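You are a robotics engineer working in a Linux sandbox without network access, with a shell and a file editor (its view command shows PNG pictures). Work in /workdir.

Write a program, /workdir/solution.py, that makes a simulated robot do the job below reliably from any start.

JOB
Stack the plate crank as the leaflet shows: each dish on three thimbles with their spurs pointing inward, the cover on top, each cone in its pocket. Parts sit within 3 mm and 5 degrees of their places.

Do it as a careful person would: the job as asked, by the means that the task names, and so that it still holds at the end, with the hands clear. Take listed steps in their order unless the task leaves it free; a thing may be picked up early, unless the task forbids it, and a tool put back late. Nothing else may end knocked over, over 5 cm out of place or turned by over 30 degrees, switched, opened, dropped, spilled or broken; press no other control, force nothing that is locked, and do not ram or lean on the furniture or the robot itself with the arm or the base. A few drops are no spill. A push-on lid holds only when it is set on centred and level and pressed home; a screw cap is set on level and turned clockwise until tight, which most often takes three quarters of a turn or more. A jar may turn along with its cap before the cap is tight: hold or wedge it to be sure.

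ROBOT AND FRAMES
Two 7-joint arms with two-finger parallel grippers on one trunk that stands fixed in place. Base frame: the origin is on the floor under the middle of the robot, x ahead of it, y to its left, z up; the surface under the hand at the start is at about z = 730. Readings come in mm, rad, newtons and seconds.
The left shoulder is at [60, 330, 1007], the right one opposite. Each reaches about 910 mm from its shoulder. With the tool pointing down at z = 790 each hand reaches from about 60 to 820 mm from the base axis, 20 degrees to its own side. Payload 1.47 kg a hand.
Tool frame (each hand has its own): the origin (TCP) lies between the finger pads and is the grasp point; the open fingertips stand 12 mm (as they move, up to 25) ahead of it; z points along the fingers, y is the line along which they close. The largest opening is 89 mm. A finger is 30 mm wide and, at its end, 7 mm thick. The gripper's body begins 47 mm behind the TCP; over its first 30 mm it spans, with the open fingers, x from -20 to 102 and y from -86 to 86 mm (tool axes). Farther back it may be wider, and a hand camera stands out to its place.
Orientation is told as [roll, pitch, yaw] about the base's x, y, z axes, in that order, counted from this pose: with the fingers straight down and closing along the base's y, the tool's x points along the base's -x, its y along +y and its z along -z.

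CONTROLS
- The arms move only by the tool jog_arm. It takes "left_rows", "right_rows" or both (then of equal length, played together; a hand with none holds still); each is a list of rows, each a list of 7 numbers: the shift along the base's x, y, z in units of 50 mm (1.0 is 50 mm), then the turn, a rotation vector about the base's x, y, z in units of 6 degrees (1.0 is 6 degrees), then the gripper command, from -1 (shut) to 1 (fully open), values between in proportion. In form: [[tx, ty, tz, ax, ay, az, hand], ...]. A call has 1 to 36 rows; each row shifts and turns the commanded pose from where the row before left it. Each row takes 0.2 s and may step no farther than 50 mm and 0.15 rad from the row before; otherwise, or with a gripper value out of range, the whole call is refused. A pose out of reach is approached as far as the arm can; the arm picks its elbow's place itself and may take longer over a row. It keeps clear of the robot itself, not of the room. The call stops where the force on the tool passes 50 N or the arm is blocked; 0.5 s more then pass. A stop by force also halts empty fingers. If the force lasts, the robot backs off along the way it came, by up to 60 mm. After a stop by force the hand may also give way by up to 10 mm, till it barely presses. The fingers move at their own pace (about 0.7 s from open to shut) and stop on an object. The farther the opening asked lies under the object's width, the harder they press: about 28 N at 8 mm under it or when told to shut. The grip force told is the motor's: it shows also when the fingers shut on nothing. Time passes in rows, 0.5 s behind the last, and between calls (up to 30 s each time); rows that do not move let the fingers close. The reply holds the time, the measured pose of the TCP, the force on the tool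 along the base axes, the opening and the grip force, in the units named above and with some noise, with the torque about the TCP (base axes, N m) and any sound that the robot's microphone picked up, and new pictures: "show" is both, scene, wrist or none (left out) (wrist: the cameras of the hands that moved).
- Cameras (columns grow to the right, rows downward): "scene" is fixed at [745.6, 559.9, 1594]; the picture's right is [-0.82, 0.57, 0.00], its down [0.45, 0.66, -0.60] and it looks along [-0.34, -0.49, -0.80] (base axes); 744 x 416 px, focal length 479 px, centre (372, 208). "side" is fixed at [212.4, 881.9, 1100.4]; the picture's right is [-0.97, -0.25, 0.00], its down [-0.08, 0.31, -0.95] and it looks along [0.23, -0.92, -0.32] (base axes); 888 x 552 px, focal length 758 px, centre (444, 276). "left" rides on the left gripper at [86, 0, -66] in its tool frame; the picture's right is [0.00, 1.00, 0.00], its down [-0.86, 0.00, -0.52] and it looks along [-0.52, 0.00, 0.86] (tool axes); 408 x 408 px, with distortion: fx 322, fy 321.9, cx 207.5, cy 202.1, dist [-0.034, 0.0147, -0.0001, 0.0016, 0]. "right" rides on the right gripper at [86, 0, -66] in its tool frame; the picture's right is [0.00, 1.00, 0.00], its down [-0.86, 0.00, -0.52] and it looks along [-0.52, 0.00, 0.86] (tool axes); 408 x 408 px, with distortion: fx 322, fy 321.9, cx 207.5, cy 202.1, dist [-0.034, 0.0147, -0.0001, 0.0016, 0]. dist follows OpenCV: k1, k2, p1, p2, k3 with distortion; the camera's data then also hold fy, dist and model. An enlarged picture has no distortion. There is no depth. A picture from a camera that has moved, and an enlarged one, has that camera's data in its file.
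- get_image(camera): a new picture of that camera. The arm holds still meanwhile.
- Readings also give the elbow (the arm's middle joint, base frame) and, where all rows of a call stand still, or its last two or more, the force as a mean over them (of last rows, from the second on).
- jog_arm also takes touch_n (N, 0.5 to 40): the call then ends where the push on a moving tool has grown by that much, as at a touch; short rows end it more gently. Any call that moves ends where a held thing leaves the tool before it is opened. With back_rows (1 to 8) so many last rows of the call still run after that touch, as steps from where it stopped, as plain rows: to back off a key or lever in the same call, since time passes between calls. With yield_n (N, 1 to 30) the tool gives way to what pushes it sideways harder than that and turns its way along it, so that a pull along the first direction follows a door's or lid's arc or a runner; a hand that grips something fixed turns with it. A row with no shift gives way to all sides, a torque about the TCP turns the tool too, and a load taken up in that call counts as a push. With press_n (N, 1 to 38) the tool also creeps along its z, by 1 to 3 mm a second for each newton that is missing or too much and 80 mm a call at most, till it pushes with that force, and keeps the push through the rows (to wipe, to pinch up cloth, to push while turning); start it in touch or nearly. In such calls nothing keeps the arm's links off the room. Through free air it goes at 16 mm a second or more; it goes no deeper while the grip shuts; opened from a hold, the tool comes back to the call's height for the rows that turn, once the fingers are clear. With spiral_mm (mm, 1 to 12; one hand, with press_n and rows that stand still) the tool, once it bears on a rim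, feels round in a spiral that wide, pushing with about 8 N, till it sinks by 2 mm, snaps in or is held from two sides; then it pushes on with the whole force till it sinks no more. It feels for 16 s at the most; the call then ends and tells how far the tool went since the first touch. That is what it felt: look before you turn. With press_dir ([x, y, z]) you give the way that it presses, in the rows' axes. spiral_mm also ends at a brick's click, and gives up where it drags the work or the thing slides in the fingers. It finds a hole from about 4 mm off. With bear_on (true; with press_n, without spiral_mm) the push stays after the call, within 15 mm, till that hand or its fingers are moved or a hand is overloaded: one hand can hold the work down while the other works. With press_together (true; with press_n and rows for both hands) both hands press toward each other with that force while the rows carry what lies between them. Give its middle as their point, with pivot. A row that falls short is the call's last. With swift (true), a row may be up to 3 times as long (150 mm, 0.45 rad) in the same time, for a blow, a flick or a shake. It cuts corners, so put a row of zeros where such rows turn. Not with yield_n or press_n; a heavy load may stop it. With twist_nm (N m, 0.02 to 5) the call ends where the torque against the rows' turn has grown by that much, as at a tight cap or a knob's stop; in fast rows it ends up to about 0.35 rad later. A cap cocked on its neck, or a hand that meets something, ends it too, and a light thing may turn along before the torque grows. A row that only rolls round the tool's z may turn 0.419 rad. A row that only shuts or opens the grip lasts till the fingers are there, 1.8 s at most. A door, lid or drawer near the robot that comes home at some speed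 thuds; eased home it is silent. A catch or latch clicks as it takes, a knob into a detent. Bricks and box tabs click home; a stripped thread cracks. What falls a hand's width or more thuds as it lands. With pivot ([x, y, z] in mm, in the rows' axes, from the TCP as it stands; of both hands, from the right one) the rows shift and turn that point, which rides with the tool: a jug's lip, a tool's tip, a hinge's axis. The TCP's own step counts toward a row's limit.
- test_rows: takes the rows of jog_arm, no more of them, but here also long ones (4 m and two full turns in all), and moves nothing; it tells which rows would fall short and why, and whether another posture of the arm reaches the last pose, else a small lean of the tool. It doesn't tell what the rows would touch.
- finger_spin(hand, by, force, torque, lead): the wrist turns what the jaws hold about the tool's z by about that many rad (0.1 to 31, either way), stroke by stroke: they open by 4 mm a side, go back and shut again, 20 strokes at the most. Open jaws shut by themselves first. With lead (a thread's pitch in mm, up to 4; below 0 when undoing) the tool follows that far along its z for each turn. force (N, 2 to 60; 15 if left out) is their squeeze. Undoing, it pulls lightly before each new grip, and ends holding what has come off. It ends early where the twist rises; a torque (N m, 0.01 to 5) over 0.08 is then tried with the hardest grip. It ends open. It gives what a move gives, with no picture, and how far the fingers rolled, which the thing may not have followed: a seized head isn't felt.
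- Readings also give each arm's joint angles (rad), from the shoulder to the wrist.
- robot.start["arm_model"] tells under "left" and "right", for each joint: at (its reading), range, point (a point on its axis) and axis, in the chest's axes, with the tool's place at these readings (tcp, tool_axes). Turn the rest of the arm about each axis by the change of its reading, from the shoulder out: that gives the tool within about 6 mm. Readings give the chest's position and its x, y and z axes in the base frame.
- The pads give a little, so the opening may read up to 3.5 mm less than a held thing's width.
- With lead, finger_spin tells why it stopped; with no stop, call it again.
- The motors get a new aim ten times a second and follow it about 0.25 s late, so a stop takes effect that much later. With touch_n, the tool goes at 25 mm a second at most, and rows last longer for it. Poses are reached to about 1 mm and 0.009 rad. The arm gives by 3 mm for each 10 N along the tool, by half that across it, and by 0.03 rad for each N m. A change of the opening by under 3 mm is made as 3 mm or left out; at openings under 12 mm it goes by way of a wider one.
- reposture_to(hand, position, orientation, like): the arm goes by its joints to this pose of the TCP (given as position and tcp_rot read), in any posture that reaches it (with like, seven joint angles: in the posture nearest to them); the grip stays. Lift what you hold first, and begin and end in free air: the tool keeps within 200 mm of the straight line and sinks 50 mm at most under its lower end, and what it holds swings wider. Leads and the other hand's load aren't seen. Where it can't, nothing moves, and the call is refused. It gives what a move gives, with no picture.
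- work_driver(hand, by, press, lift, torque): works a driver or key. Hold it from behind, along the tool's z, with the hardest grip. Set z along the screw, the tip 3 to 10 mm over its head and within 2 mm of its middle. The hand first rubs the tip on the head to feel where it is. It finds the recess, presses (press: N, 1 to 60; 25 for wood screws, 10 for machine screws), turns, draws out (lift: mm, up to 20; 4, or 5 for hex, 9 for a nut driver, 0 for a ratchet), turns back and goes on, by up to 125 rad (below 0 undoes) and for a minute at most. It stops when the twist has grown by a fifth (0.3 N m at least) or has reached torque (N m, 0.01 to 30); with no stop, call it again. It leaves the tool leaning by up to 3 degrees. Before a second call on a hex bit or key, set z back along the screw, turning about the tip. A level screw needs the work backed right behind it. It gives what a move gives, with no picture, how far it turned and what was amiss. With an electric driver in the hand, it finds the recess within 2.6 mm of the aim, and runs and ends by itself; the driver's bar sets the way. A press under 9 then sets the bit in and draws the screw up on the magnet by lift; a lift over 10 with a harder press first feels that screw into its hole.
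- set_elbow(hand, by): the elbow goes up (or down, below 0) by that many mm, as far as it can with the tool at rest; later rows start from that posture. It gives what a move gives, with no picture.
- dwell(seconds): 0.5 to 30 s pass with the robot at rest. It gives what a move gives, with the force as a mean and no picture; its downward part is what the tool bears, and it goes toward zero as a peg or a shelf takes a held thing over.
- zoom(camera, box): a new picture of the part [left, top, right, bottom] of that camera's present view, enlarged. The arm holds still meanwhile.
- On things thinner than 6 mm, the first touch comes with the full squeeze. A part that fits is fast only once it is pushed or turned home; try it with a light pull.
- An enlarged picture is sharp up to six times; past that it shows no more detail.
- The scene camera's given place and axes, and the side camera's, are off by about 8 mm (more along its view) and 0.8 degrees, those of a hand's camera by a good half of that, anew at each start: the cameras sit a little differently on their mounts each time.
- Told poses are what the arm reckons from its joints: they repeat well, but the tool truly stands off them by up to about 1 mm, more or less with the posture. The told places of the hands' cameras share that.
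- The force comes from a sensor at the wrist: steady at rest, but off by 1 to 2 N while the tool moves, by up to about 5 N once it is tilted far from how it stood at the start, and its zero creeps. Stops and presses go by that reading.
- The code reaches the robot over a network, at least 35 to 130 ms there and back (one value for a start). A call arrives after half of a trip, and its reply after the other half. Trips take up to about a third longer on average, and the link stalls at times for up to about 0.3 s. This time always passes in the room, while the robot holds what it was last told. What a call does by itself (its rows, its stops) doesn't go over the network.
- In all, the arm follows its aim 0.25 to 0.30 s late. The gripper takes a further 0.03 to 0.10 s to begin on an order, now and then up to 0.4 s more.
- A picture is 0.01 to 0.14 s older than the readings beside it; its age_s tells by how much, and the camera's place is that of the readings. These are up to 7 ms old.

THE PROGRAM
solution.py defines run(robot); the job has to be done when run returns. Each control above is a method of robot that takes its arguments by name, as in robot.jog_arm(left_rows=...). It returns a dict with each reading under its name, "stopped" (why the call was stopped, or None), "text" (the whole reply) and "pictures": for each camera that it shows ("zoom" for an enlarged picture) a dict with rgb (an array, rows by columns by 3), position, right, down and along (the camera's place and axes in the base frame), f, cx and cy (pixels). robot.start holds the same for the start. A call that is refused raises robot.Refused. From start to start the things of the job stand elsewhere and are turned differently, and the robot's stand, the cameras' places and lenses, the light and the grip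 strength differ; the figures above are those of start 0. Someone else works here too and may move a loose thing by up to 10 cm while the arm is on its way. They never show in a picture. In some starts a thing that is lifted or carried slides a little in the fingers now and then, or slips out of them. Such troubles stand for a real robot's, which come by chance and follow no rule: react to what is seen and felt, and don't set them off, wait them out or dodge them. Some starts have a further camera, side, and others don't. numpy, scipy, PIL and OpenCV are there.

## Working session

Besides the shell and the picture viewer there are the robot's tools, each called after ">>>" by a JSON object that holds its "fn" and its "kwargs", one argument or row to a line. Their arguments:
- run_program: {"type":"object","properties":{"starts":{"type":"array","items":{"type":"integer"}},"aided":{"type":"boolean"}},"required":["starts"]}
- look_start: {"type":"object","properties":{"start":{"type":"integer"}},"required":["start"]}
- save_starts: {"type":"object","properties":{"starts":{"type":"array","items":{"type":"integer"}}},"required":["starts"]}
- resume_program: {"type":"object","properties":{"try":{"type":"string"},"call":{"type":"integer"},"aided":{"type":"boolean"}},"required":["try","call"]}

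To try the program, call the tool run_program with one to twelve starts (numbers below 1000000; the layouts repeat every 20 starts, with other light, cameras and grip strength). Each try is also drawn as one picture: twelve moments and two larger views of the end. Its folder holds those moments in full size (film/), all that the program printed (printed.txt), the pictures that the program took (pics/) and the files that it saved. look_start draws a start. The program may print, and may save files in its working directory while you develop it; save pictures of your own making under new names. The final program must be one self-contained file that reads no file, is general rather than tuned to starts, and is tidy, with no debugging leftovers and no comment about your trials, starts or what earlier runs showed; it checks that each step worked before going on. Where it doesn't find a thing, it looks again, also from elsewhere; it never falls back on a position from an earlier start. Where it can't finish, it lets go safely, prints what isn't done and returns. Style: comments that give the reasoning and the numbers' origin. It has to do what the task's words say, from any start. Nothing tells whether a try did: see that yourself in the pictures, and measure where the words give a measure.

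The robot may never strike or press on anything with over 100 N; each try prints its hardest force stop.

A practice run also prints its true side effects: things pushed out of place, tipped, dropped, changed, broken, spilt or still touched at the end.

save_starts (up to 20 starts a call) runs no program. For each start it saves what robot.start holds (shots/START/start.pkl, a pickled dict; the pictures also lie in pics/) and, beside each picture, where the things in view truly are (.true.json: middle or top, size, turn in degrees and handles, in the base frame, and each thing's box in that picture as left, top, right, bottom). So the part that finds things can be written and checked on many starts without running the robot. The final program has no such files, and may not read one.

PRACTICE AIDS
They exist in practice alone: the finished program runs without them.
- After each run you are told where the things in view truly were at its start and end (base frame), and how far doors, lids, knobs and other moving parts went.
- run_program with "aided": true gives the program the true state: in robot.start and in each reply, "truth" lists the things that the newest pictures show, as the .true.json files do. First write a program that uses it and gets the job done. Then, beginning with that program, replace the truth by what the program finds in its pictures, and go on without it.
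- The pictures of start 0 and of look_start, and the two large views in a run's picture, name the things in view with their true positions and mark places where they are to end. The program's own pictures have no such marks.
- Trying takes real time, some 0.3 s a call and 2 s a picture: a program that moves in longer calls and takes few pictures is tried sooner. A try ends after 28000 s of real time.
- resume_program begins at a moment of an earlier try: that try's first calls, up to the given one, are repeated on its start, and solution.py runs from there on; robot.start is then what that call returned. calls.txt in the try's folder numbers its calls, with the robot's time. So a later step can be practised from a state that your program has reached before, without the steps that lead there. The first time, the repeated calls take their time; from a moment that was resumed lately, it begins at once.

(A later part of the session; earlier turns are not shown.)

```bash
cd /workdir; cat src/70_job.py
```

```text
# ----------------------------------------------------------------------------------------------
# The job
# ----------------------------------------------------------------------------------------------

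# Parts and places are looked at from this height over the final pose: there the tips are clear of
# the tallest part, and the camera is still near enough to measure to half a millimetre.
HOVER = 45.0
# How far a part goes down in touch with others: a peg, the columns round a dish, a pocket.
TRAVEL_IN = {'thimble': 9.0, 'dish': 30.0, 'cover': 9.0, 'cone': 6.0}
# How much lower a part may hang after sliding in the fingers; a dish then tips about its wall.
SAG = {'thimble': 8.0, 'dish': 35.0, 'cover': 8.0, 'cone': 8.0}
# Shares of matched edges. An edge between faces that are lit alike doesn't show, so a right fit
# matches only a half to four fifths of them; a wrong one matches a third at best.
CLEAR = 0.4         # tells by itself that a part is there
FAIR = 0.3          # will do for a large thing, or where the grip or a touch tells so too


def leaflet_steps():
    """Each part in the leaflet's order, with its place in the base's frame."""
    for tier, colour in enumerate(DISHES):
        z = PLATE_TOP + tier * TIER
        for x, y, _ in COLUMNS:
            yield Thing('thimble', flat(x, y, z, heading((-x, -y))))
        yield Thing('dish', flat(z=z + SPUR_TOP), colour)
    yield Thing('cover', flat(z=PLATE_TOP + len(DISHES) * TIER))
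    for (x, y, _), colour in zip(POCKETS, CONES):
        yield Thing('cone', flat(x, y, PLATE_TOP), colour)


def levelled(at):
    """The base lies flat on the board, whatever a fit makes of its height and tilt."""
    return flat(*at[:2, 3], BOARD_Z, yaw_of(at))


def best_fit(thing, guesses, views, spread, others, reach, axes=np.eye(3), penalty=lambda at: 0.0):
    """Fits from each guess and keeps the best; the first is the likeliest and wins near ties.

    Returns the share of matched edges, scaled down where less than half a small part (60 mm) shows.
    """
    results = []
    for k, guess in enumerate(guesses):
        fitted = thing.at(guess)
        share, length = fit([fitted], views, spread, others, reach, axes)
        results.append((share * min(1, length / 60) + 0.02 * (k == 0) - penalty(fitted.pose), fitted.pose))
    share, thing.pose = max(results, key=lambda result: result[0])
    return share


class Job:
    def __init__(self, robot):
        self.right, self.left = Hand(robot, 'right'), Hand(robot, 'left')
        self.hand = self.left           # the one at work; the other one waits at its own side
        self.bench = Bench()
        self.to_do = list(leaflet_steps())      # the first one is the step at hand
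        self.held = None                # the part in the hand, with its pose in the tool frame
        self.width = 0.0                # of the held part between the jaws
        self.sag = 0.0                  # how much lower than believed it may hang
        self.attempt = None             # the tool pose that is being tried
        self.shunned = []               # those that have failed in this step

    # ---- Getting about ----

    def travel(self, goal, opening=None, exact=True):
        """Up, across and down, crossing as low as keeps hand and load 20 mm from everything."""
        hand = self.hand
        bodies = [(hand_shape(round(max(hand.opening, opening or 0))), np.eye(4))]
        if self.held:
            bodies += [(self.held.shape, pose((0, 0, sag)) @ self.held.pose) for sag in (0, self.sag)]
        lowest = max(hand.pose[2, 3], goal[2, 3])
        for height in lowest + np.arange(0, 300, 25) if self.bench.base else [lowest]:
            up, over = lifted(hand.pose, height - hand.pose[2, 3]), lifted(goal, height - goal[2, 3])
            # The way is checked every 25 mm or 15 degrees, less than a finger's width.
            count = 2 + int(apart(up, over) / 25 + abs(hand.twist(up) - hand.twist(over)) / 15)
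            if not self.bench.base or all(self.bench.gaps(shape, tool @ at).min() >= 20 for shape, at in bodies
                                          for tool in hand.path(up, over, np.linspace(0, 1, count))):
                break
        if up[2, 3] > hand.pose[2, 3] + 3:
            hand.move(up, exact=False)
        hand.raise_elbow()
        if over[2, 3] > goal[2, 3] + 3:
            hand.move(over, opening, exact)
            hand.raise_elbow()
        hand.move(goal, opening, exact)

    def park(self):
        """Beside the board's end and well above it, out of the other arm's way."""
        at = np.array([350.0, 470.0 * self.hand.sign, 1000.0])
        if norm(self.hand.pose[:3, 3] - at) > 30:
            self.travel(tool_pose(at, self.hand.bearing(at) + 180), exact=False)

    def use(self, hand):
        if hand is not self.hand:
            self.park()
            self.hand = hand

    def look_down(self, x, y, height=350.0):
        """The camera is mounted at 31 degrees to the fingers; tipped by that, it looks straight down."""
        self.travel(self.hand.facing((x, y, BOARD_Z), height, 180, 31), None if self.held else OPEN, exact=False)
        return self.hand.look()

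    # ---- Finding things ----

    def sweep(self, hand, shift=0.0):
        """Views from 350 mm, 440 mm wide: most of this hand's side of the table shows in two or more."""
        self.use(hand)
        ys = (-40, -260, -480) if hand is self.right else (370, 150)
        return [self.look_down(x + shift / 2, y + shift)
                for k, y in enumerate(ys) for x in (370, 600)[::-1 if k % 2 else 1]]

    def views_round(self, point):
        """Three views about 120 mm apart, which together tell heights; kept within easy reach."""
        x, y = np.clip(point[0], 320, 620), point[1]
        return [self.look_down(x + dx, y + dy, 330) for dx, dy in ((-40, -70), (60, 0), (-40, 70))]

    def calibrate(self):
        """Ties this hand and its camera to the base: by one touch, and by views from four sides."""
        hand, base = self.hand, self.bench.base
        middle = base.pose[:3, 3]
        # The shut tips touch the plate between its pegs. A miss of over 4 mm is no error of the
        # arm, but the board or a peg.
        plate = tool_pose(middle + (0, 0, PLATE_TOP + fingertips(0)), hand.bearing(middle) + 60)
        self.travel(lifted(plate, 60), 0)
        hand.move(lifted(plate, 10))
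        touched = hand.feel(lifted(plate, -8), 3, 1.5)
        error = plate[2, 3] - hand.pose[2, 3]
        hand.move(lifted(plate, 60))
        if not touched or abs(error) > 4:
            raise Trouble('the base is not where it was seen')
        hand.shift((0, 0, error))
        # An error of the mount turns with the hand while the base doesn't, and the two distances
        # tell its shift from its tilt.
        views = []
        for twist, distance in ((-140, 270), (-60, 210), (60, 270), (140, 210)):
            tool = hand.facing(moved(base.pose, (20, 0, PLATE_TOP)), distance, hand.bearing(middle) + 180 + twist)
            self.travel(tool, OPEN, exact=False)
            views.append(hand.look())
        seen = base.at(base.pose)
        fit([seen], views, doubt(15, 0.05, 0.05, 4), reach=12, calibrate=True)
        if min(fit([seen.at(seen.pose)], [view], doubt(0.5, 0.5, 0.1, 0.2), reach=1)[0] for view in views) < CLEAR:
            hand.mount = hand.told_mount
            raise Trouble('the views of the base disagree')
        hand.mount_doubt = 1.0
        # The rack's bare ceramic serves as a grey card.
        rack = moved(seen.pose, [[(98, y, 21) for y in range(-60, 61, 5)]])
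        hand.cast = hand.cast + np.median(np.vstack([view.tint(rack)[0] for view in views]), 0) - TINTS['ceramic']
        # Each arm's told positions are up to about 1 mm off; the second one adopts the first one's.
        if hand is self.left and apart(seen.pose, base.pose) < 5:
            hand.shift(base.pose[:3, 3] - seen.pose[:3, 3])
        else:
            base.pose = levelled(seen.pose)

    def find_base(self, views):
        """Before calibration the camera may be 15 mm off along its view, hence three heights."""
        share, base = max((find_one('base', views, WORK_AREA, range(0, 360, 5), BOARD_Z + dz, 8)
                           for dz in (0, -12, 12)), key=lambda found: found[0])
        if share < FAIR:
            raise Trouble("the base doesn't show")
        self.bench.base = self.bench.base or base
        self.bench.move_stack(levelled(base.pose))

    def tie_to_base(self, views):
        """Finds the base and calibrates on it; the base may be moved meanwhile, so this may take several tries."""
        bench = self.bench
        for shift in (0, 60, -60, 30):
            try:
                if not bench.base:
                    self.find_base(self.sweep(self.hand, shift) if shift else views)
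                elif shift:
                    self.find_base(self.views_round(bench.base.middle + (shift / 2, 0, 0)))
                self.calibrate()
                return
            except Trouble as trouble:
                print(f'Looking again: {trouble}.')
        raise Stuck("the base can't be found")

    def find_leaflet(self):
        """The hands have to keep clear of it. It's seen slantwise from over the board, to take it all in."""
        hand, y = self.hand, self.bench.base.pose[1, 3]
        for shift in (-90, -200, 20):
            self.travel(hand.facing((750, y + shift, 860), 420, hand.bearing((500, y)) - 35, -12), exact=False)
            share, leaflet = find_one('leaflet', [hand.look()], BEHIND_BOARD, np.arange(-15, 15.1, 1.5), TABLE_Z, 15)
            if share > CLEAR:
                return leaflet
        print('No leaflet shows behind the board.')
        return None

    def survey(self):
        """Finds the base, the leaflet, the board and the parts."""
        bench, views = self.bench, self.sweep(self.right)
        self.tie_to_base(views)
        bench.leaflet = self.find_leaflet()
        views += self.sweep(self.left)
        self.tie_to_base(views)
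        for shift in (0, 70, -70):
            if shift:
                views = self.sweep(self.right, shift) + self.sweep(self.left, shift)
            # The board lies along the table's edge; 0.75 degrees move its ends by 6 mm, within a fit's reach.
            share, board = find_one('board', views, WORK_AREA, np.arange(-9, 9.1, 0.75), TABLE_Z, 8)
            if share > FAIR:
                break
        else:
            raise Stuck("the board can't be found")
        bench.board = board
        # Fallen parts are slow to search for; that is done when a part is missed.
        bench.take_stock(views, WORK_AREA, fallen=False, leniency=0.65)

    def look_round(self, point):
        """A part isn't where it was: it may have been moved by 100 mm, or have fallen near here."""
        self.bench.take_stock(self.views_round(point), [(middle - 150, middle + 150) for middle in point[:2]])

    def candidates(self, wanted):
        """The parts that would do. The nearest to the stack go first, while the stack is still low.

        If none is known, the whole table is searched again, each time from other places.
        """
        for shift in (0, 70, -70, None):
            parts = [t for t in self.bench.loose if (t.kind, t.colour) == (wanted.kind, wanted.colour)]
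            if parts:
                return sorted(parts, key=lambda t: (not t.sure, apart(t.pose, self.bench.base.pose)))
            if shift is not None:
                views = self.sweep(self.right, shift) + self.sweep(self.left, shift)
                self.bench.take_stock(views, WORK_AREA, leniency=0.65)
        raise Stuck(f'no {wanted} can be found')

    def look_aslant(self, thing, twist):
        """A view of a part from one side, from as near as the hand has room."""
        hand = self.hand
        for distance in (170, 220, 270, 330):
            tool = hand.facing(thing.middle, distance, hand.bearing(thing.middle) + 180 + twist)
            if crowding(self.bench, tool, 40, None, 15) < np.inf:
                break
        self.travel(tool, 40, exact=False)
        return hand.look(thing.corners, 20)

    def sight(self, thing, grasp):
        """Measures a loose part from close by. How it is turned may have been misjudged from afar."""
        if thing.rest is UPRIGHT:
            self.travel(lifted(thing.pose @ grasp.tool, HOVER), grasp.opening)
            views, spread = [self.hand.look(thing.corners, 14)], self.bench.settle(thing)
            guesses = [thing.pose @ flat(yaw=yaw) for yaw in (range(0, 360, 20) if thing.kind in SMALL else [0])]
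        else:
            # A fallen part may be propped on something, and it takes two views to tell its height.
            views, spread = [self.look_aslant(thing, twist) for twist in (-110, 110)], doubt(3, 4, 6, 8)
            guesses = [thing.pose] + [thing.spot @ pose(turn=about('z', yaw) @ about('y', slope)) @ rest
                                      for yaw in (0, 180) for slope in (0, -15, 15) for rest in RESTS[thing.kind][1:]]
        share = best_fit(thing, guesses, views, spread, self.bench.standing(thing), 6)
        if share < CLEAR or not rightly_coloured(thing, views):
            self.bench.loose.remove(thing)
            self.bench.mirages.append(thing.at(guesses[0]))
            self.look_round(thing.middle)
            raise Trouble(f"the {thing} isn't where it was seen")

    def measure_stack(self, view, others):
        """The stack as this view has it, which takes out the arm's error in this posture."""
        bench = self.bench
        still, pushed = ([thing.at(thing.pose) for thing in bench.stack] for _ in range(2))
        share, length = fit(still, [view], doubt(1.2, 0.7, 0.05, 0.4), others, 3)
        # The base is loose, too. It has been pushed if a fit that may roam matches better, and lies
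        # farther off than twice the arm's error. Such a fit finds a little more by chance.
        fit(pushed, [view], doubt(6, 0.7, 0.05, 2), others, 12)
        roaming, _ = fit(pushed, [view], doubt(3, 0.7, 0.05, 1.5), others, 4)
        if roaming > max(share, CLEAR + 0.05) and not alike(bench.base.pose, pushed[0].pose, doubt(2, 5, 1, 1.4)):
            bench.move_stack(levelled(pushed[0].pose))
            return pushed
        if share < FAIR or length < 60:
            self.find_base(self.views_round(bench.base.middle))
            raise Trouble("the stack isn't where it was seen")
        return still

    # ---- Handling parts ----

    def reaches(self, hand, poses):
        self.use(hand)                  # or the other arm might count as being in the way
        return hand.can_follow(poses)

    def plan(self, thing, goals, placing, check_reach=True):
        """The best move to one of the goals, or None. Changing hands takes time, so it costs a little."""
        hands = [(0.0 if hand is self.hand else 0.7, hand) for hand in (self.right, self.left)]
        offered = PLACING[thing.kind] + ([] if placing else MAKESHIFT[thing.kind])
< truncated lines 281-298 >
...f move and self.plan(thing.at(move.goal), onward, rest is UPRIGHT):
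                    return move
        finally:
            self.bench.loose.append(thing)
        return None

    def choose(self, parts, goals):
        """The first part that the hands can take, the move, and whether it ends in the part's place."""
        for thing in parts:
            move = thing.rest is UPRIGHT and self.plan(thing, goals, True)
            if move:
                return thing, move, True
            move = self.plan_stop(thing, goals)
            if move:
                return thing, move, False
        self.look_round(parts[0].middle)
        raise Trouble(f'the hands have no way to take the {parts[0]}')

    def take(self, parts, goals):
        """Picks one of the parts up; returns the pose to take it to, and whether that is its place."""
        for _ in range(4):
            thing, move, direct = self.choose(parts, goals)
            self.use(move.hand)
            hand, grasp, thing.pose = move.hand, move.grasp, move.start
            self.sight(thing, grasp)
            tool = thing.pose @ grasp.tool
            # The plan holds if the part is about where it was thought to be; else it's made anew.
            if (alike(move.start, thing.pose, doubt(5, 5, 6, 10))
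                    and crowding(self.bench, tool, grasp.opening, thing, 3) < np.inf):
                break
        else:
            raise Trouble(f"the {thing} doesn't show the same way twice")
        self.attempt, upright = tool, thing.rest is UPRIGHT
        if not upright:
            self.travel(lifted(tool, HOVER), grasp.opening)
        hand.move(lifted(tool, HOVER - 8))      # across first, while the tips are clear of the part
        # A fallen part lies so low that the tips should all but touch the ground.
        if hand.feel(tool if upright else lifted(tool, -1), 5, 3) and hand.pose[2, 3] > tool[2, 3] + 2:
            raise Trouble(f'the fingers met something {hand.pose[2, 3] - tool[2, 3]:.0f} mm above the {thing}')
        hand.fingers(0)
        self.width, self.sag = grasp.width, SAG[thing.kind]
        if not self.gripping():
            width = hand.opening
            hand.fingers(grasp.opening)
            raise Trouble(f'the jaws closed to {width:.0f} mm on the {thing}')
        self.bench.loose.remove(thing)
        self.held = thing.at(inv(hand.pose) @ thing.pose)
        self.held.pose[1, 3] = inv(grasp.tool)[1, 3]        # the jaws centre what they grip
        self.attempt = None                     # a part that slips out now is no fault of the grasp
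        hand.move(lifted(hand.pose, 25))
        self.attempt = move.goal @ grasp.tool
        return move.goal, direct

    def gripping(self):
        """The pads give, so the opening may read up to 3.5 mm under the part's width."""
        return -4.5 < self.hand.opening - self.width < 3

    def confirm_grip(self):
        if not self.gripping():
            raise Trouble(f'the {self.held} left the fingers')

    def measure_held(self, view):
        """Where the part sits in the fingers now: it may have shifted in them since it was taken."""
        tool = view.tool
        thing = self.held.at(tool @ self.held.pose)
        # The pads fix it best across them. A cone's flat side fixes its yaw, and a dish's doesn't show.
        spin = {'dish': 0.01, 'cone': 0.6}.get(thing.kind, 4)
        spread = np.r_[1.5, 0.8, 1, np.radians([0.7, 2, spin])]
        share = best_fit(thing, [thing.pose], [view], spread, (), 3, tool[:3, :3])
        strayed = norm(step_between(self.held.pose, inv(tool) @ thing.pose)[:5] / spread[:5]) > 2.5

        def unlikeliness(at):
            """A part slides out of the pads more readily than across them or round in them."""
            step = step_between(inv(tool) @ thing.pose, inv(tool) @ at)
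            return 0.012 * norm(step[:2]) + 0.003 * abs(step[2]) + 0.012 * np.degrees(norm(step[3:]))

        # A slide keeps to the plane of the pads, and turns the part about their middle, 15 mm past
        # the TCP. The farther it would be, the clearer it has to show; but no more than a plain fit
        # that has itself strayed by 2.5 times its spread.
        slid = thing.at(thing.pose)
        guesses = [tool @ pose((x, 0, z + 15), about('y', angle)) @ pose((0, 0, -15)) @ self.held.pose
                   for x, z, angle in itertools.product((0, -6, 6), (0, 4, 8), (0, -12, 12))]
        gain = best_fit(slid, guesses, [view], spread * (3, 1, 4, 1, 4, 2), (), 5, tool[:3, :3], unlikeliness) - share
        if gain > 0.03 * (not strayed):
            thing.pose = slid.pose
            share = best_fit(thing, [thing.pose], [view], spread, (), 2, tool[:3, :3])
        if share < FAIR:
            raise Trouble(f"the {thing} doesn't show properly in the fingers")
        self.held.pose = inv(tool) @ thing.pose
        return thing

    def aim(self, goal):
        """From above the goal, measures part and stack in one view; returns the goal and the tool's pose."""
        hand = self.hand
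        place = inv(self.bench.base.pose) @ goal
        tool = goal @ inv(self.held.pose)
        for _ in range(4):
            above = lifted(tool, HOVER)
            if apart(above, hand.pose) < 25:
                hand.move(above)
            else:
                self.travel(above)
            view = hand.look(np.vstack([moved(hand.pose, self.held.corners), self.held.at(goal).corners]), 22)
            thing = self.measure_held(view)
            goal = self.measure_stack(view, [thing])[0].pose @ place
            before, tool = tool, goal @ inv(self.held.pose)
            on_bench = self.bench.base.pose @ place @ inv(self.held.pose)
            if crowding(self.bench, on_bench, self.width + 8, None, 1.5) == np.inf:
                raise Trouble(f'the {thing} has shifted too far in the fingers')
            # A small correction is made on the way down; after a larger one it's worth a new look.
            if alike(before, tool, doubt(4, 4, 4, 6)):
                return goal, tool
        raise Trouble(f'the {self.held} keeps shifting in the fingers')

    def ease_in(self, tool, unloaded):
        """Works the held part home if it has caught on a peg's taper or a pocket's chamfer.

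        The slope pushes it toward the middle with about half the downward force. The hand follows
        that push in steps of the fit's play, 0.7 mm, so the light base isn't dragged along.
        """
        hand, shift = self.hand, np.zeros(3)
        for _ in range(6):
            if not (2 < hand.pose[2, 3] - tool[2, 3] < TRAVEL_IN[self.held.kind] + 1.5 and self.gripping()):
                return
            hand.press_down(5, shift)
            push = (hand.force - unloaded) * (1, 1, 0)
            shift = 0.7 * push / max(norm(push), 1.0)

    def put(self, goal):
        """Lowers the held part till it is felt to rest at the right height, and lets go."""
        hand, kind = self.hand, self.held.kind
        for _ in range(3):
            seat, tool = self.aim(goal)
            hand.fingers(0)                     # for a fresh reading: time has passed over the picture
            self.confirm_grip()
            unloaded = hand.force
            hand.move(lifted(tool, TRAVEL_IN[kind] + 6))
            # A dish is held by one side and would tip on its spurs, so it stops just above them. The
            # others are pushed home lightly, aiming low by the arm's error and what it gives.
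            touched = hand.feel(lifted(tool, 0.2 if kind == 'dish' else -2.5), 3, 1.5)
            if touched and kind != 'dish':
                self.ease_in(tool, unloaded)
            self.confirm_grip()
            # Over half way in, a part that only rubs drops home once the fingers open.
            proud = touched * (hand.pose[2, 3] - tool[2, 3])
            if proud < 3:
                return self.let_go(seat)
            print(f'The {self.held} stopped {proud:.1f} mm above its seat; aiming again.')
        raise Trouble(f"the {self.held} won't go home")

    def set_down(self, stop):
        """Lets the held part go just above the board: a push could squeeze a cone's spire out of the pads."""
        tool = stop @ inv(self.held.pose)
        self.travel(lifted(tool, 12 + self.sag))
        self.hand.feel(lifted(tool, 1.8), 3, 2)
        self.confirm_grip()
        self.let_go(stop)

    def let_go(self, at):
        """Opens by only 5 mm a side, to spare the neighbours. The part is loose until it's been checked."""
        thing, self.held = self.held.at(at), None
        self.bench.loose.append(thing)
        self.hand.fingers(self.width + 10)
        self.hand.move(lifted(self.hand.pose, HOVER), exact=False)
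        return thing

    def check(self, thing, place):
        """Looks whether the part has stayed in its place.

        Of the 3 mm and 5 degrees allowed, 0.9 mm and 2 degrees are kept back for the error of measuring.
        """
        view = self.hand.look(thing.corners, 25)
        stack = self.measure_stack(view, [thing])
        goal = stack[0].pose @ place
        spin = 0.01 if thing.kind == 'dish' else 4
        share = best_fit(thing, [goal], [view], doubt(1.5, 0.8, 1.5, spin), stack, 3)
        error = step_between(goal, thing.pose)
        shift, turn = norm(error[:3]), np.degrees(norm(error[3:]))
        if share < FAIR or not rightly_coloured(thing, [view]):
            raise Trouble(f"the {thing} doesn't show in its place")
        if shift > 2.1 or turn > 3:
            raise Trouble(f'the {thing} sits {shift:.1f} mm and {turn:.1f} degrees off its place')
        self.bench.loose.remove(thing)
        self.bench.stacked.append(thing.at(self.bench.base.pose @ place))

    def look_for(self, lost):
        """Finds a part that has left the fingers. Above its place it mostly drops in, turned or cocked."""
        bench, point = self.bench, self.hand.pose[:3, 3]
        place = bench.base.pose @ self.to_do[0].pose
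        if apart(place, self.hand.pose) < 80:
            thing = lost.at(place)
            views = [self.look_aslant(thing, twist) for twist in (-110, 110)]
            # A dish that is caught on a thimble's top lies 21 mm higher on that side.
            tips = [UPRIGHT] + [pose((0, 0, 10), about('y', 13))] * (lost.kind == 'dish')
            guesses = [place @ flat(yaw=yaw) @ tip for tip in tips for yaw in range(0, 360, 20)]
            share = best_fit(thing, guesses, views, doubt(3, 3, 4, 8), bench.standing(), 6)
            if share > CLEAR and rightly_coloured(thing, views):
                bench.loose.append(thing)
                return
        self.look_round(point)

    def empty_hand(self):
        """What the hand still holds is set down on the board; what it has lost is looked for."""
        hand, held = self.hand, self.held
        if not held:
            return
        hand.fingers(0)
        if hand.opening < 2:                    # thinner than any part
            self.held = None
            hand.fingers(self.width + 10)
            self.look_for(held)
            return
        if not self.gripping():
            # It has slid till the jaws caught its peg or spire, which ends 45 mm above the grip.
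            self.width, self.sag = hand.opening + 1, 45.0

        def awkwardness(stop):
            """By preference near by and upright; a tight spot is still better than none."""
            tool = stop @ inv(held.pose)
            cost = hand.strain(tool) + apart(tool, hand.pose) / 200 + 3 * (tilt_of(stop) > 45)
            return cost if cost == np.inf else cost + min(20, crowding(self.bench, tool, self.width + 10, None))

        spots = self.bench.free_spots(held, hand.pose[:3, 3])[:6]
        self.set_down(min((spot @ flat(yaw=yaw) @ rest for spot in spots for yaw in range(0, 360, 30)
                           for rest in RESTS[held.kind]), key=awkwardness))

    def do_step(self, wanted):
        """Gets one part into its place. A fallen one takes up to three moves; the other rounds are spare."""
        self.shunned = []
        for _ in range(12):
            self.attempt = None
            try:
                self.empty_hand()
                goals = [(0, self.bench.base.pose @ wanted.pose @ flat(yaw=yaw))
                         for yaw in ALIKE_IN_PLACE.get(wanted.kind, [0])]
                goal, direct = self.take(self.candidates(wanted), goals)
                if direct:
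                    place = inv(self.bench.base.pose) @ goal
                    self.check(self.put(goal), place)
                    return
                self.set_down(goal)
            except Trouble as trouble:
                print(f'Trying again: {trouble}.')
                if self.attempt is not None:
                    self.shunned.append(self.attempt)
        raise Stuck(f"the {wanted} didn't get into its place")

    def undone_steps(self):
        """Looks the finished crank over from above its rack; returns the steps that need doing again.

        Only the cover and the cones are free to leave. Pegs and pockets hold them, so one that has
        been knocked is far from its place.
        """
        bench, views = self.bench, self.views_round(moved(self.bench.base.pose, POCKETS[1]))
        self.measure_stack(views[-1], [])

        def shows(thing):
            if thing.kind == 'cone':
                return rightly_coloured(thing, views)
            return any(best_fit(thing.at(thing.pose), [thing.pose], [view], doubt(1.5, 1, 1, 1), (), 3) > CLEAR
                       for view in views)

        gone = [t for t in bench.stacked if t.kind in ('cover', 'cone') and not shows(t)]
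        bench.stacked = [t for t in bench.stacked if t not in gone]
        return [t.at(inv(bench.base.pose) @ t.pose) for t in gone]

    def stack_up(self):
        """Does the steps in their order, until a last look finds nothing amiss."""
        for _ in range(3):
            while self.to_do:
                self.do_step(self.to_do[0])
                del self.to_do[0]
            try:
                self.to_do = self.undone_steps()
                if not self.to_do:
                    return
            except Trouble as trouble:
                print(f'Looking again: {trouble}.')
        raise Stuck("the finished crank doesn't show as it should")

    def withdraw(self):
        """Sets down what is still held, at a second try if need be, and takes the hand away."""
        for action in (self.empty_hand, self.empty_hand, self.park):
            try:
                action()
            except Trouble as trouble:
                print(f'While clearing the hands: {trouble}.')


def run(robot):
    job = Job(robot)
    try:
        job.survey()
        job.stack_up()
        print('The crank is stacked.')
    except Exception as reason:         # whatever the cause, tell what is left and clear the hands
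        print(f'Stopping: {reason}. Not done:', ', '.join(map(str, job.to_do)) or 'the last check')
    job.withdraw()
```

```bash
cd /workdir; sed -n 276,302p src/70_job.py; cat src/00_head.py src/10_geometry.py src/20_models.py
```

```text
    def plan(self, thing, goals, placing, check_reach=True):
        """The best move to one of the goals, or None. Changing hands takes time, so it costs a little."""
        hands = [(0.0 if hand is self.hand else 0.7, hand) for hand in (self.right, self.left)]
        offered = PLACING[thing.kind] + ([] if placing else MAKESHIFT[thing.kind])
        return choose_move(self.bench, hands, thing, offered, goals, self.shunned, check_reach and self.reaches)

    def plan_stop(self, thing, goals):
        """A move that stands the part up in a free spot, or else lays it so that this can be done next."""
        between = (thing.pose[:3, 3] + self.bench.base.pose[:3, 3]) / 2
        self.bench.loose.remove(thing)
        try:
            spots = self.bench.free_spots(thing, between)
            rests = [UPRIGHT] if thing.rest is UPRIGHT else [UPRIGHT, thing.rest]
            for rest, spot in itertools.product(rests, spots):
                turned = [spot @ flat(yaw=yaw) for yaw in range(0, 360, 30)]
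                if not self.plan(thing, [(0, at @ rest) for at in turned], False, False):
                    continue
                # Each way of turning it there costs what the move from there on would.
                onward = goals if rest is UPRIGHT else [(0, at) for at in turned]
                moves = [(self.plan(thing.at(at @ rest), onward, rest is UPRIGHT, False), at @ rest) for at in turned]
                move = self.plan(thing, [(move.cost, stop) for move, stop in moves if move], False)
                if move and self.plan(thing.at(move.goal), onward, rest is UPRIGHT):
                    return move
        finally:
            self.bench.loose.append(thing)
        return None
"""Stacks the plate crank in the order of its leaflet: four tiers of three thimbles and a dish,
then the cover, then the three cones.

First each hand sweeps its side of the table with its own camera, and ties that camera and its
fingertips to the crank's base. Things are found by matching the edges of solid models with the
edges in the pictures. Then each step goes like this:

1. Choose a hand and a grasp that have room both where the part lies and where it goes. If there
   is none, or the part has fallen over, first stand it in a free spot.
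2. Measure the part again from close by, as someone may have moved it, and pick it up.
3. Above its place, measure the part in the fingers and the stack in one picture. The errors of
   arm and camera are then the same for both, and drop out.
4. Lower it till it rests, let go, and check in another picture that it sits within the limits.

A step that fails is tried again, by preference with another grasp. At the end, the finished crank
is looked over once more.

Lengths are in mm and angles in degrees, except in rotation vectors. Poses are 4 x 4 matrices in
the robot's frame unless another is named; "the base" always means the crank's base plate.
"""

import collections
import functools
import itertools

import cv2
import numpy as np
from numpy.linalg import inv, norm
from scipy.fft import fft2, ifft2
from scipy.spatial import ConvexHull
from scipy.spatial.transform import Rotation


# ----------------------------------------------------------------------------------------------
# Poses and solid shapes
# ----------------------------------------------------------------------------------------------

def pose(at=(0, 0, 0), turn=np.eye(3)):
    T = np.eye(4)
    T[:3, :3], T[:3, 3] = turn, at
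    return T


def turn_by(vector):
    return cv2.Rodrigues(np.asarray(vector, float))[0]


def nudged(T, step):
    """T shifted by step[:3] and turned about its own origin by step[3:], both in the outer axes."""
    return pose(T[:3, 3] + step[:3], turn_by(step[3:]) @ T[:3, :3])


def step_between(a, b):
    """The step that nudges pose a into pose b."""
    return np.r_[b[:3, 3] - a[:3, 3], turn_of(b[:3, :3] @ a[:3, :3].T)]


def lifted(T, mm):
    return pose((0, 0, mm)) @ T


def turn_of(matrix):
    return Rotation.from_matrix(matrix[:3, :3]).as_rotvec()


def about(axis, degrees):
    return turn_by(np.eye(3)['xyz'.index(axis)] * np.radians(degrees))


def flat(x=0.0, y=0.0, z=0.0, yaw=0.0):
    """A level pose."""
    return pose((x, y, z), about('z', yaw))


def moved(T, points):
    return np.asarray(points, float) @ T[:3, :3].T + T[:3, 3]


def heading(vector):
    return np.degrees(np.arctan2(vector[1], vector[0]))


def yaw_of(T):
    return heading(T[:2, 0])


def tilt_of(T):
    return np.degrees(np.arccos(np.clip(T[2, 2], -1, 1)))


def wrap(degrees, period=360):
    return (degrees + period / 2) % period - period / 2


def apart(a, b):
    """Distance between two poses as seen from above."""
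    return norm(a[:2, 3] - b[:2, 3])


def doubt(across, height, tilt, yaw):
    """How far a pose may be off along and about the x, y and z axes, from mm and degrees."""
    return np.r_[across, across, height, np.radians([tilt, tilt, yaw])]


def alike(a, b, limits):
    """Whether two poses differ by less than these limits (see doubt)."""
    return bool(np.all(np.abs(step_between(a, b)) < limits))


def ring(radius, z, x=0.0, y=0.0):
    """Corners of a circle, enough of them to keep the chords within 0.05 mm of it."""
    angle = np.linspace(0, 2 * np.pi, 72 if radius > 20 else 36 if radius > 6 else 24, endpoint=False)
    return np.c_[x + radius * np.cos(angle), y + radius * np.sin(angle), np.full(len(angle), z)]


def lathe(profile, x=0.0, y=0.0):
    """A convex solid of revolution from (radius, z) pairs."""
    unit = ring(profile[0][0], 0) / profile[0][0]
    return np.vstack([unit * r + (x, y, z) for r, z in profile])


def mirrored(half, z):
    """A polygon at height z from its (x, y) corners on one side of the x axis."""
    return np.array([(x, y, z) for x, y in half] + [(x, -y, z) for x, y in half[::-1]], float)


def block(xs, ys, zs):
    return np.array(list(itertools.product(xs, ys, zs)), float)


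FAR = 25.0      # a wider gap changes no decision, so it isn't worked out


class Shape:
    """A rigid body: convex solids, plus rims (polygons drawn on a face, such as a hole's mouth).

    It keeps sample points every `step` mm along all edges, to be matched with pictures, and the
    solids' planes, to tell what it hides and how near things come to it. A `hollow` is a shape
    that is cut out of it, where other things have room.
    """

    def __init__(self, solids, rims=(), step=2.0, hollow=None):
        self.hollow = hollow
        edges, planes = [], []
        for corners in solids:
            hull = ConvexHull(corners)
            planes.append(np.unique(hull.equations.round(4), axis=0))
            for face, others in enumerate(hull.neighbors):
                for k, other in enumerate(others):
                    n1, n2 = hull.equations[[face, other], :3]
                    if other > face and n1 @ n2 < 0.9998:
                        # Facets that meet at under 1 degree are one face; at under 20, a round one.
                        edges.append((*corners[np.delete(hull.simplices[face], k)], n1, n2, n1 @ n2 > 0.94))
        for corners, normal in rims:
            edges += [(a, b, normal, normal, False) for a, b in zip(corners, np.roll(corners, 1, axis=0))]
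        rows = []
        for a, b, n1, n2, smooth in edges:
            length = norm(b - a)
            count = max(1, round(length / step))
            rows += [(*(a + (b - a) * (i + 0.5) / count), *((b - a) / length), *n1, *n2, smooth, length / count)
                     for i in range(count)]
        self.planes = np.vstack(planes)
        self.first = np.cumsum([0] + [len(p) for p in planes[:-1]])
        self.corners = np.vstack(solids)
        self.middle = (self.corners.min(0) + self.corners.max(0)) / 2
        self.half = self.corners.max(0) - self.middle
        self.radius = norm(self.corners - self.middle, axis=1).max()
        # Where two solids join flush, the seam is no edge: 0.1 mm past it the face just goes on.
        rows = np.array(rows)
        points, n1, n2 = rows[:, :3], 0.1 * rows[:, 6:9], 0.1 * rows[:, 9:12]
        seam = ((np.minimum(self.depths(points + n1 - n2), self.depths(points + n2 - n1)) < -0.05)
                & (self.depths(points + n1 + n2) > 0))
        rows = rows[~seam]
        self.points, self.tangents, self.n1, self.n2 = np.split(rows[:, :12], 4, axis=1)
        self.smooth, self.lengths = rows[:, 12] > 0, rows[:, 13]

    def depths(self, points):
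        """How far each point lies outside the body (a lower bound; below 0 inside it)."""
        outside = np.maximum.reduceat(points @ self.planes[:, :3].T + self.planes[:, 3], self.first, 1).min(1)
        return np.maximum(outside, -self.hollow.depths(points)) if self.hollow else outside

    def hides(self, points, eye):
        """Which of the points the body hides from the eye (all in the body's frame)."""
        hidden = np.zeros(len(points), bool)
        rays = eye - points
        nearest = np.clip(np.sum((self.middle - points) * rays, 1) / np.sum(rays * rays, 1), 0, 1)
        near = norm(points + nearest[:, None] * rays - self.middle, axis=1) < self.radius
        if near.any():
            # The solids are shrunk by 0.1 mm so that no edge is hidden by its own faces.
            start = points[near] @ self.planes[:, :3].T + self.planes[:, 3] + 0.1
            end = self.planes[:, :3] @ eye + self.planes[:, 3] + 0.1
            # A ray is inside a convex solid from the last plane it enters to the first it leaves.
            cross = start / (start - end + 1e-9)
            enter = np.where(start > 0, np.where(end > 0, 2.0, cross), 0.0)
            leave = np.where((start <= 0) & (end > 0), cross, 1.0)
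            hidden[near] = (np.maximum.reduceat(enter, self.first, 1)
                            < np.minimum.reduceat(leave, self.first, 1)).any(1)
        return hidden

    def seen_from(self, eye):
        """Indices of the edge samples that show from the eye: creases, and round faces' outlines."""
        rays = eye - self.points
        front1, front2 = np.sum(rays * self.n1, 1) > 0, np.sum(rays * self.n2, 1) > 0
        shown = np.flatnonzero(np.where(self.smooth, front1 != front2, front1 | front2))
        return shown[~self.hides(self.points[shown], eye)]

    def gap(self, points):
        """The least distance of the points from the body."""
        near = points[(np.abs(points - self.middle) < self.half + FAR).all(1)]
        return min(FAR, self.depths(near).min()) if len(near) else FAR


def gap_between(a, at_a, b, at_b):
    """Two convex solids that overlap have an edge of one inside the other: try both ways."""
    if norm(moved(at_a, a.middle) - moved(at_b, b.middle)) > a.radius + b.radius + FAR:
        return FAR
    a_in_b = inv(at_b) @ at_a
    return min(b.gap(moved(a_in_b, a.points)), a.gap(moved(inv(a_in_b), b.points)))


# ----------------------------------------------------------------------------------------------
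# The kit and the hand. Sizes are measured in close pictures of them; each part's origin is on
# its underside. Small chamfers are left out, as the edge that shows is their outer one.
# ----------------------------------------------------------------------------------------------

UP = np.array([0.0, 0.0, 1.0])
TABLE_Z, BOARD_Z = 730.0, 742.0     # the parts lie on a 12 mm board on the table
PLATE_TOP = 16.0                    # of the base: the first thimbles and the cones stand here
TIER = 30.0                         # a thimble's height without its peg
SPUR_TOP = 9.0                      # a dish rests this high above its thimbles' undersides
FLOORS = {'base': PLATE_TOP, 'dish': 4.5}       # on which a small part may land
# In the base's frame, whose origin is under the stack's middle and whose +x points to the rack:
COLUMNS = [about('z', a) @ (58.0, 0, 0) for a in (60, 180, 300)]
POCKETS = [(85.0, y, 0.0) for y in (-44, 0, 44)]


def base_shape():
    """A six-sided plate with three pegs for the thimbles, and a rack with three pockets."""
    outline = [(108.2, 80), (31, 90), (-79, 30)]
    solids = [np.vstack([mirrored(outline, 0), mirrored(outline, 14.4)])]
    solids += [lathe([(5.4, PLATE_TOP), (5.4, 21.1), (4.1, 25)], x, y) for x, y, _ in COLUMNS]
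    # The rack: a bar before and behind the pockets, and the walls between them.
    heights = (PLATE_TOP, 21.7)
    solids += [block(xs, (-66.2, 66.2), heights) for xs in ((67.8, 76.6), (93.3, 102.2))]
    front = [-66.2] + [y + side * 11.5 for _, y, _ in POCKETS for side in (-1, 1)] + [66.2]
    back = [-66.2] + [y + side * 6.3 for _, y, _ in POCKETS for side in (-1, 1)] + [66.2]
    solids += [np.vstack([block([93.3], front[k:k + 2], heights), block([76.6], back[k:k + 2], heights)])
               for k in (0, 2, 4, 6)]
    return Shape(solids, step=3)


def thimble_shape():
    """A drum with a peg on top and a spur that points along +x."""
    spur = np.vstack([block([9.6], (-5.5, 5.5), (0.2, SPUR_TOP)), block([29], (-3.05, 3.05), (6, SPUR_TOP))])
    return Shape([lathe([(11, 0), (11, 29)]), lathe([(5.6, TIER), (5.6, 35.5), (4, 39)]), spur])


def dish_shape():
    """Round, with a 5 mm wall."""
    inside = Shape([lathe([(36, FLOORS['dish']), (40, 8.5), (40, 60)])], step=60)
    return Shape([lathe([(41.3, 0), (45, 3.7), (45, 16.5)])], [(ring(40.1, 16.5), UP)], step=4, hollow=inside)


def cover_shape():
    """A knob, and three arms that end in eyes for the top thimbles' pegs."""
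    solids = [lathe([(13.5, 0), (12, 25)])]
    for x, y, _ in COLUMNS:
        arm = moved(flat(yaw=heading((x, y))), block((8, 48), (-8, 8), (0, 7.2)))
        solids += [lathe([(13, 0), (13, 8)], x, y), arm]
    return Shape(solids, [(ring(6.3, 8, x, y), UP) for x, y, _ in COLUMNS], step=3)


def cone_shape():
    """A trapezoid foot, its wide side toward +x, under a leaning three-sided spire."""
    foot = [(8, 11), (-8, 6)]
    spire = [(-6.3, 0, 15.5), (5.6, 7.05, 15.5), (5.6, -7.05, 15.5), (-1.7, 5.65, 57), (1.5, 7.7, 57), (1.5, 3.6, 57)]
    return Shape([np.vstack([mirrored(foot, 0), mirrored(foot, 15.5)]), np.array(spire)])


def leaflet_shape():
    """An A3 sheet on a stand, leaning back at 60 degrees; the origin is under its lower edge."""
    sheet = moved(pose((0, 0, 6), about('y', -60)), block((0, 297), (-210, 210), [0]))
    return Shape([np.vstack([sheet, sheet * (1, 1, 0)])], step=8)


def fingertips(opening):
    """How far the tips stand ahead of the TCP: the fingers swing back from 25 to 12 mm as they open."""
    return np.interp(opening, (24, 40, 65, 89), (25, 24.3, 20.5, 12))


def finger_solids(opening):
    """Each finger's pad, the rib behind it, and its inner and outer link, in the tool frame."""
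    inner, tip, knuckle = opening / 2, fingertips(opening), 54 + 0.37 * opening
    root, bend = tip - 44, np.interp(opening, (0, 31, 89), (-39, -44, -66))
    one = [block((-15.5, 15.5), (inner, inner + 6.5), (root, tip)),
           block((-9, 9), (inner + 6.5, inner + 13), (root, tip - 10)),
           np.vstack([block((-14, 14), (inner + 1, inner + 13), [root]), block((-14, 14), (15, 42), [-47])]),
           np.vstack([block((-6.5, 6.5), [inner + 13], [root + 2]), block((-6.5, 6.5), [knuckle], (bend, bend - 8)),
                      block((-6.5, 6.5), [45], (-47, bend - 28))])]
    return one + [corners * (1, -1, 1) for corners in one]


@functools.lru_cache(None)
def hand_shape(opening):
    """The gripper in its tool frame: fingers, body, wrist, camera with its stay, and a box opposite."""
    return Shape(finger_solids(opening) + [
        np.vstack([block((-22, 22), (-51, 51), [-47]), block((-37, 37), (-47, 47), [-150])]),
        block((-55, 55), (-55, 55), (-300, -150)),
        np.vstack([block((74, 108), (-16, 16), (-100, -60)), block([36], (-16, 16), (-128, -116))]),
        block((-56, -32), (-17, 17), (-118, -78))], step=4)


SHAPES = {'base': base_shape(), 'thimble': thimble_shape(), 'dish': dish_shape(), 'cover': cover_shape(),
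          'cone': cone_shape(), 'leaflet': leaflet_shape(),
          'table': Shape([block((100, 1000), (-900, 900), (-30, 0))], step=500),
          'board': Shape([block((-170, 170), (-440, 440), (0, BOARD_Z - TABLE_Z))], step=5)}


def on_its_side(kind, azimuth):
    """A part that has fallen over toward this side of itself: its axis along +x, its middle over the origin."""
    down = about('z', azimuth)[:, 0]
    turn = np.array([UP, np.cross(UP, down), -down])
    return pose((-SHAPES[kind].middle[2], 0, (SHAPES[kind].corners @ down).max()), turn)


# The ways in which a part can rest on a flat top; the angles follow from the sizes above. A thimble
# rolls till its spur touches, and a cone lies on any of the four sides of its foot.
UPRIGHT = np.eye(4)
RESTS = {'dish': [UPRIGHT], 'cover': [UPRIGHT],
         'thimble': [UPRIGHT] + [on_its_side('thimble', azimuth) for azimuth in (73.8, -73.8)],
         'cone': [UPRIGHT] + [on_its_side('cone', azimuth) for azimuth in (0, 180, 107.4, -107.4)]}


class Thing:
    """A part or a piece of furniture, and where it is believed to be."""

    def __init__(self, kind, at, colour=None):
        self.kind, self.shape, self.pose, self.colour = kind, SHAPES[kind], at, colour
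        self.sure = True                # that it is there at all

    def __str__(self):
        return f'{self.colour} {self.kind}' if self.colour else self.kind

    def at(self, elsewhere):
        """A copy in another pose."""
        return Thing(self.kind, elsewhere, self.colour)

    @property
    def middle(self):
        return moved(self.pose, self.shape.middle)

    @property
    def corners(self):
        return moved(self.pose, self.shape.corners)

    @property
    def rest(self):
        """The way of resting that is nearest to its pose."""
        return max(RESTS[self.kind], key=lambda rest: rest[2, :3] @ self.pose[2, :3])

    @property
    def spot(self):
        """Where it rests; level, unless it leans on something."""
        return self.pose @ inv(self.rest)

    @property
    def on_stack(self):
        """The lowest place on the stack, the base's top, is 16 mm above the board."""
        return self.spot[2, 3] > BOARD_Z + 10
```

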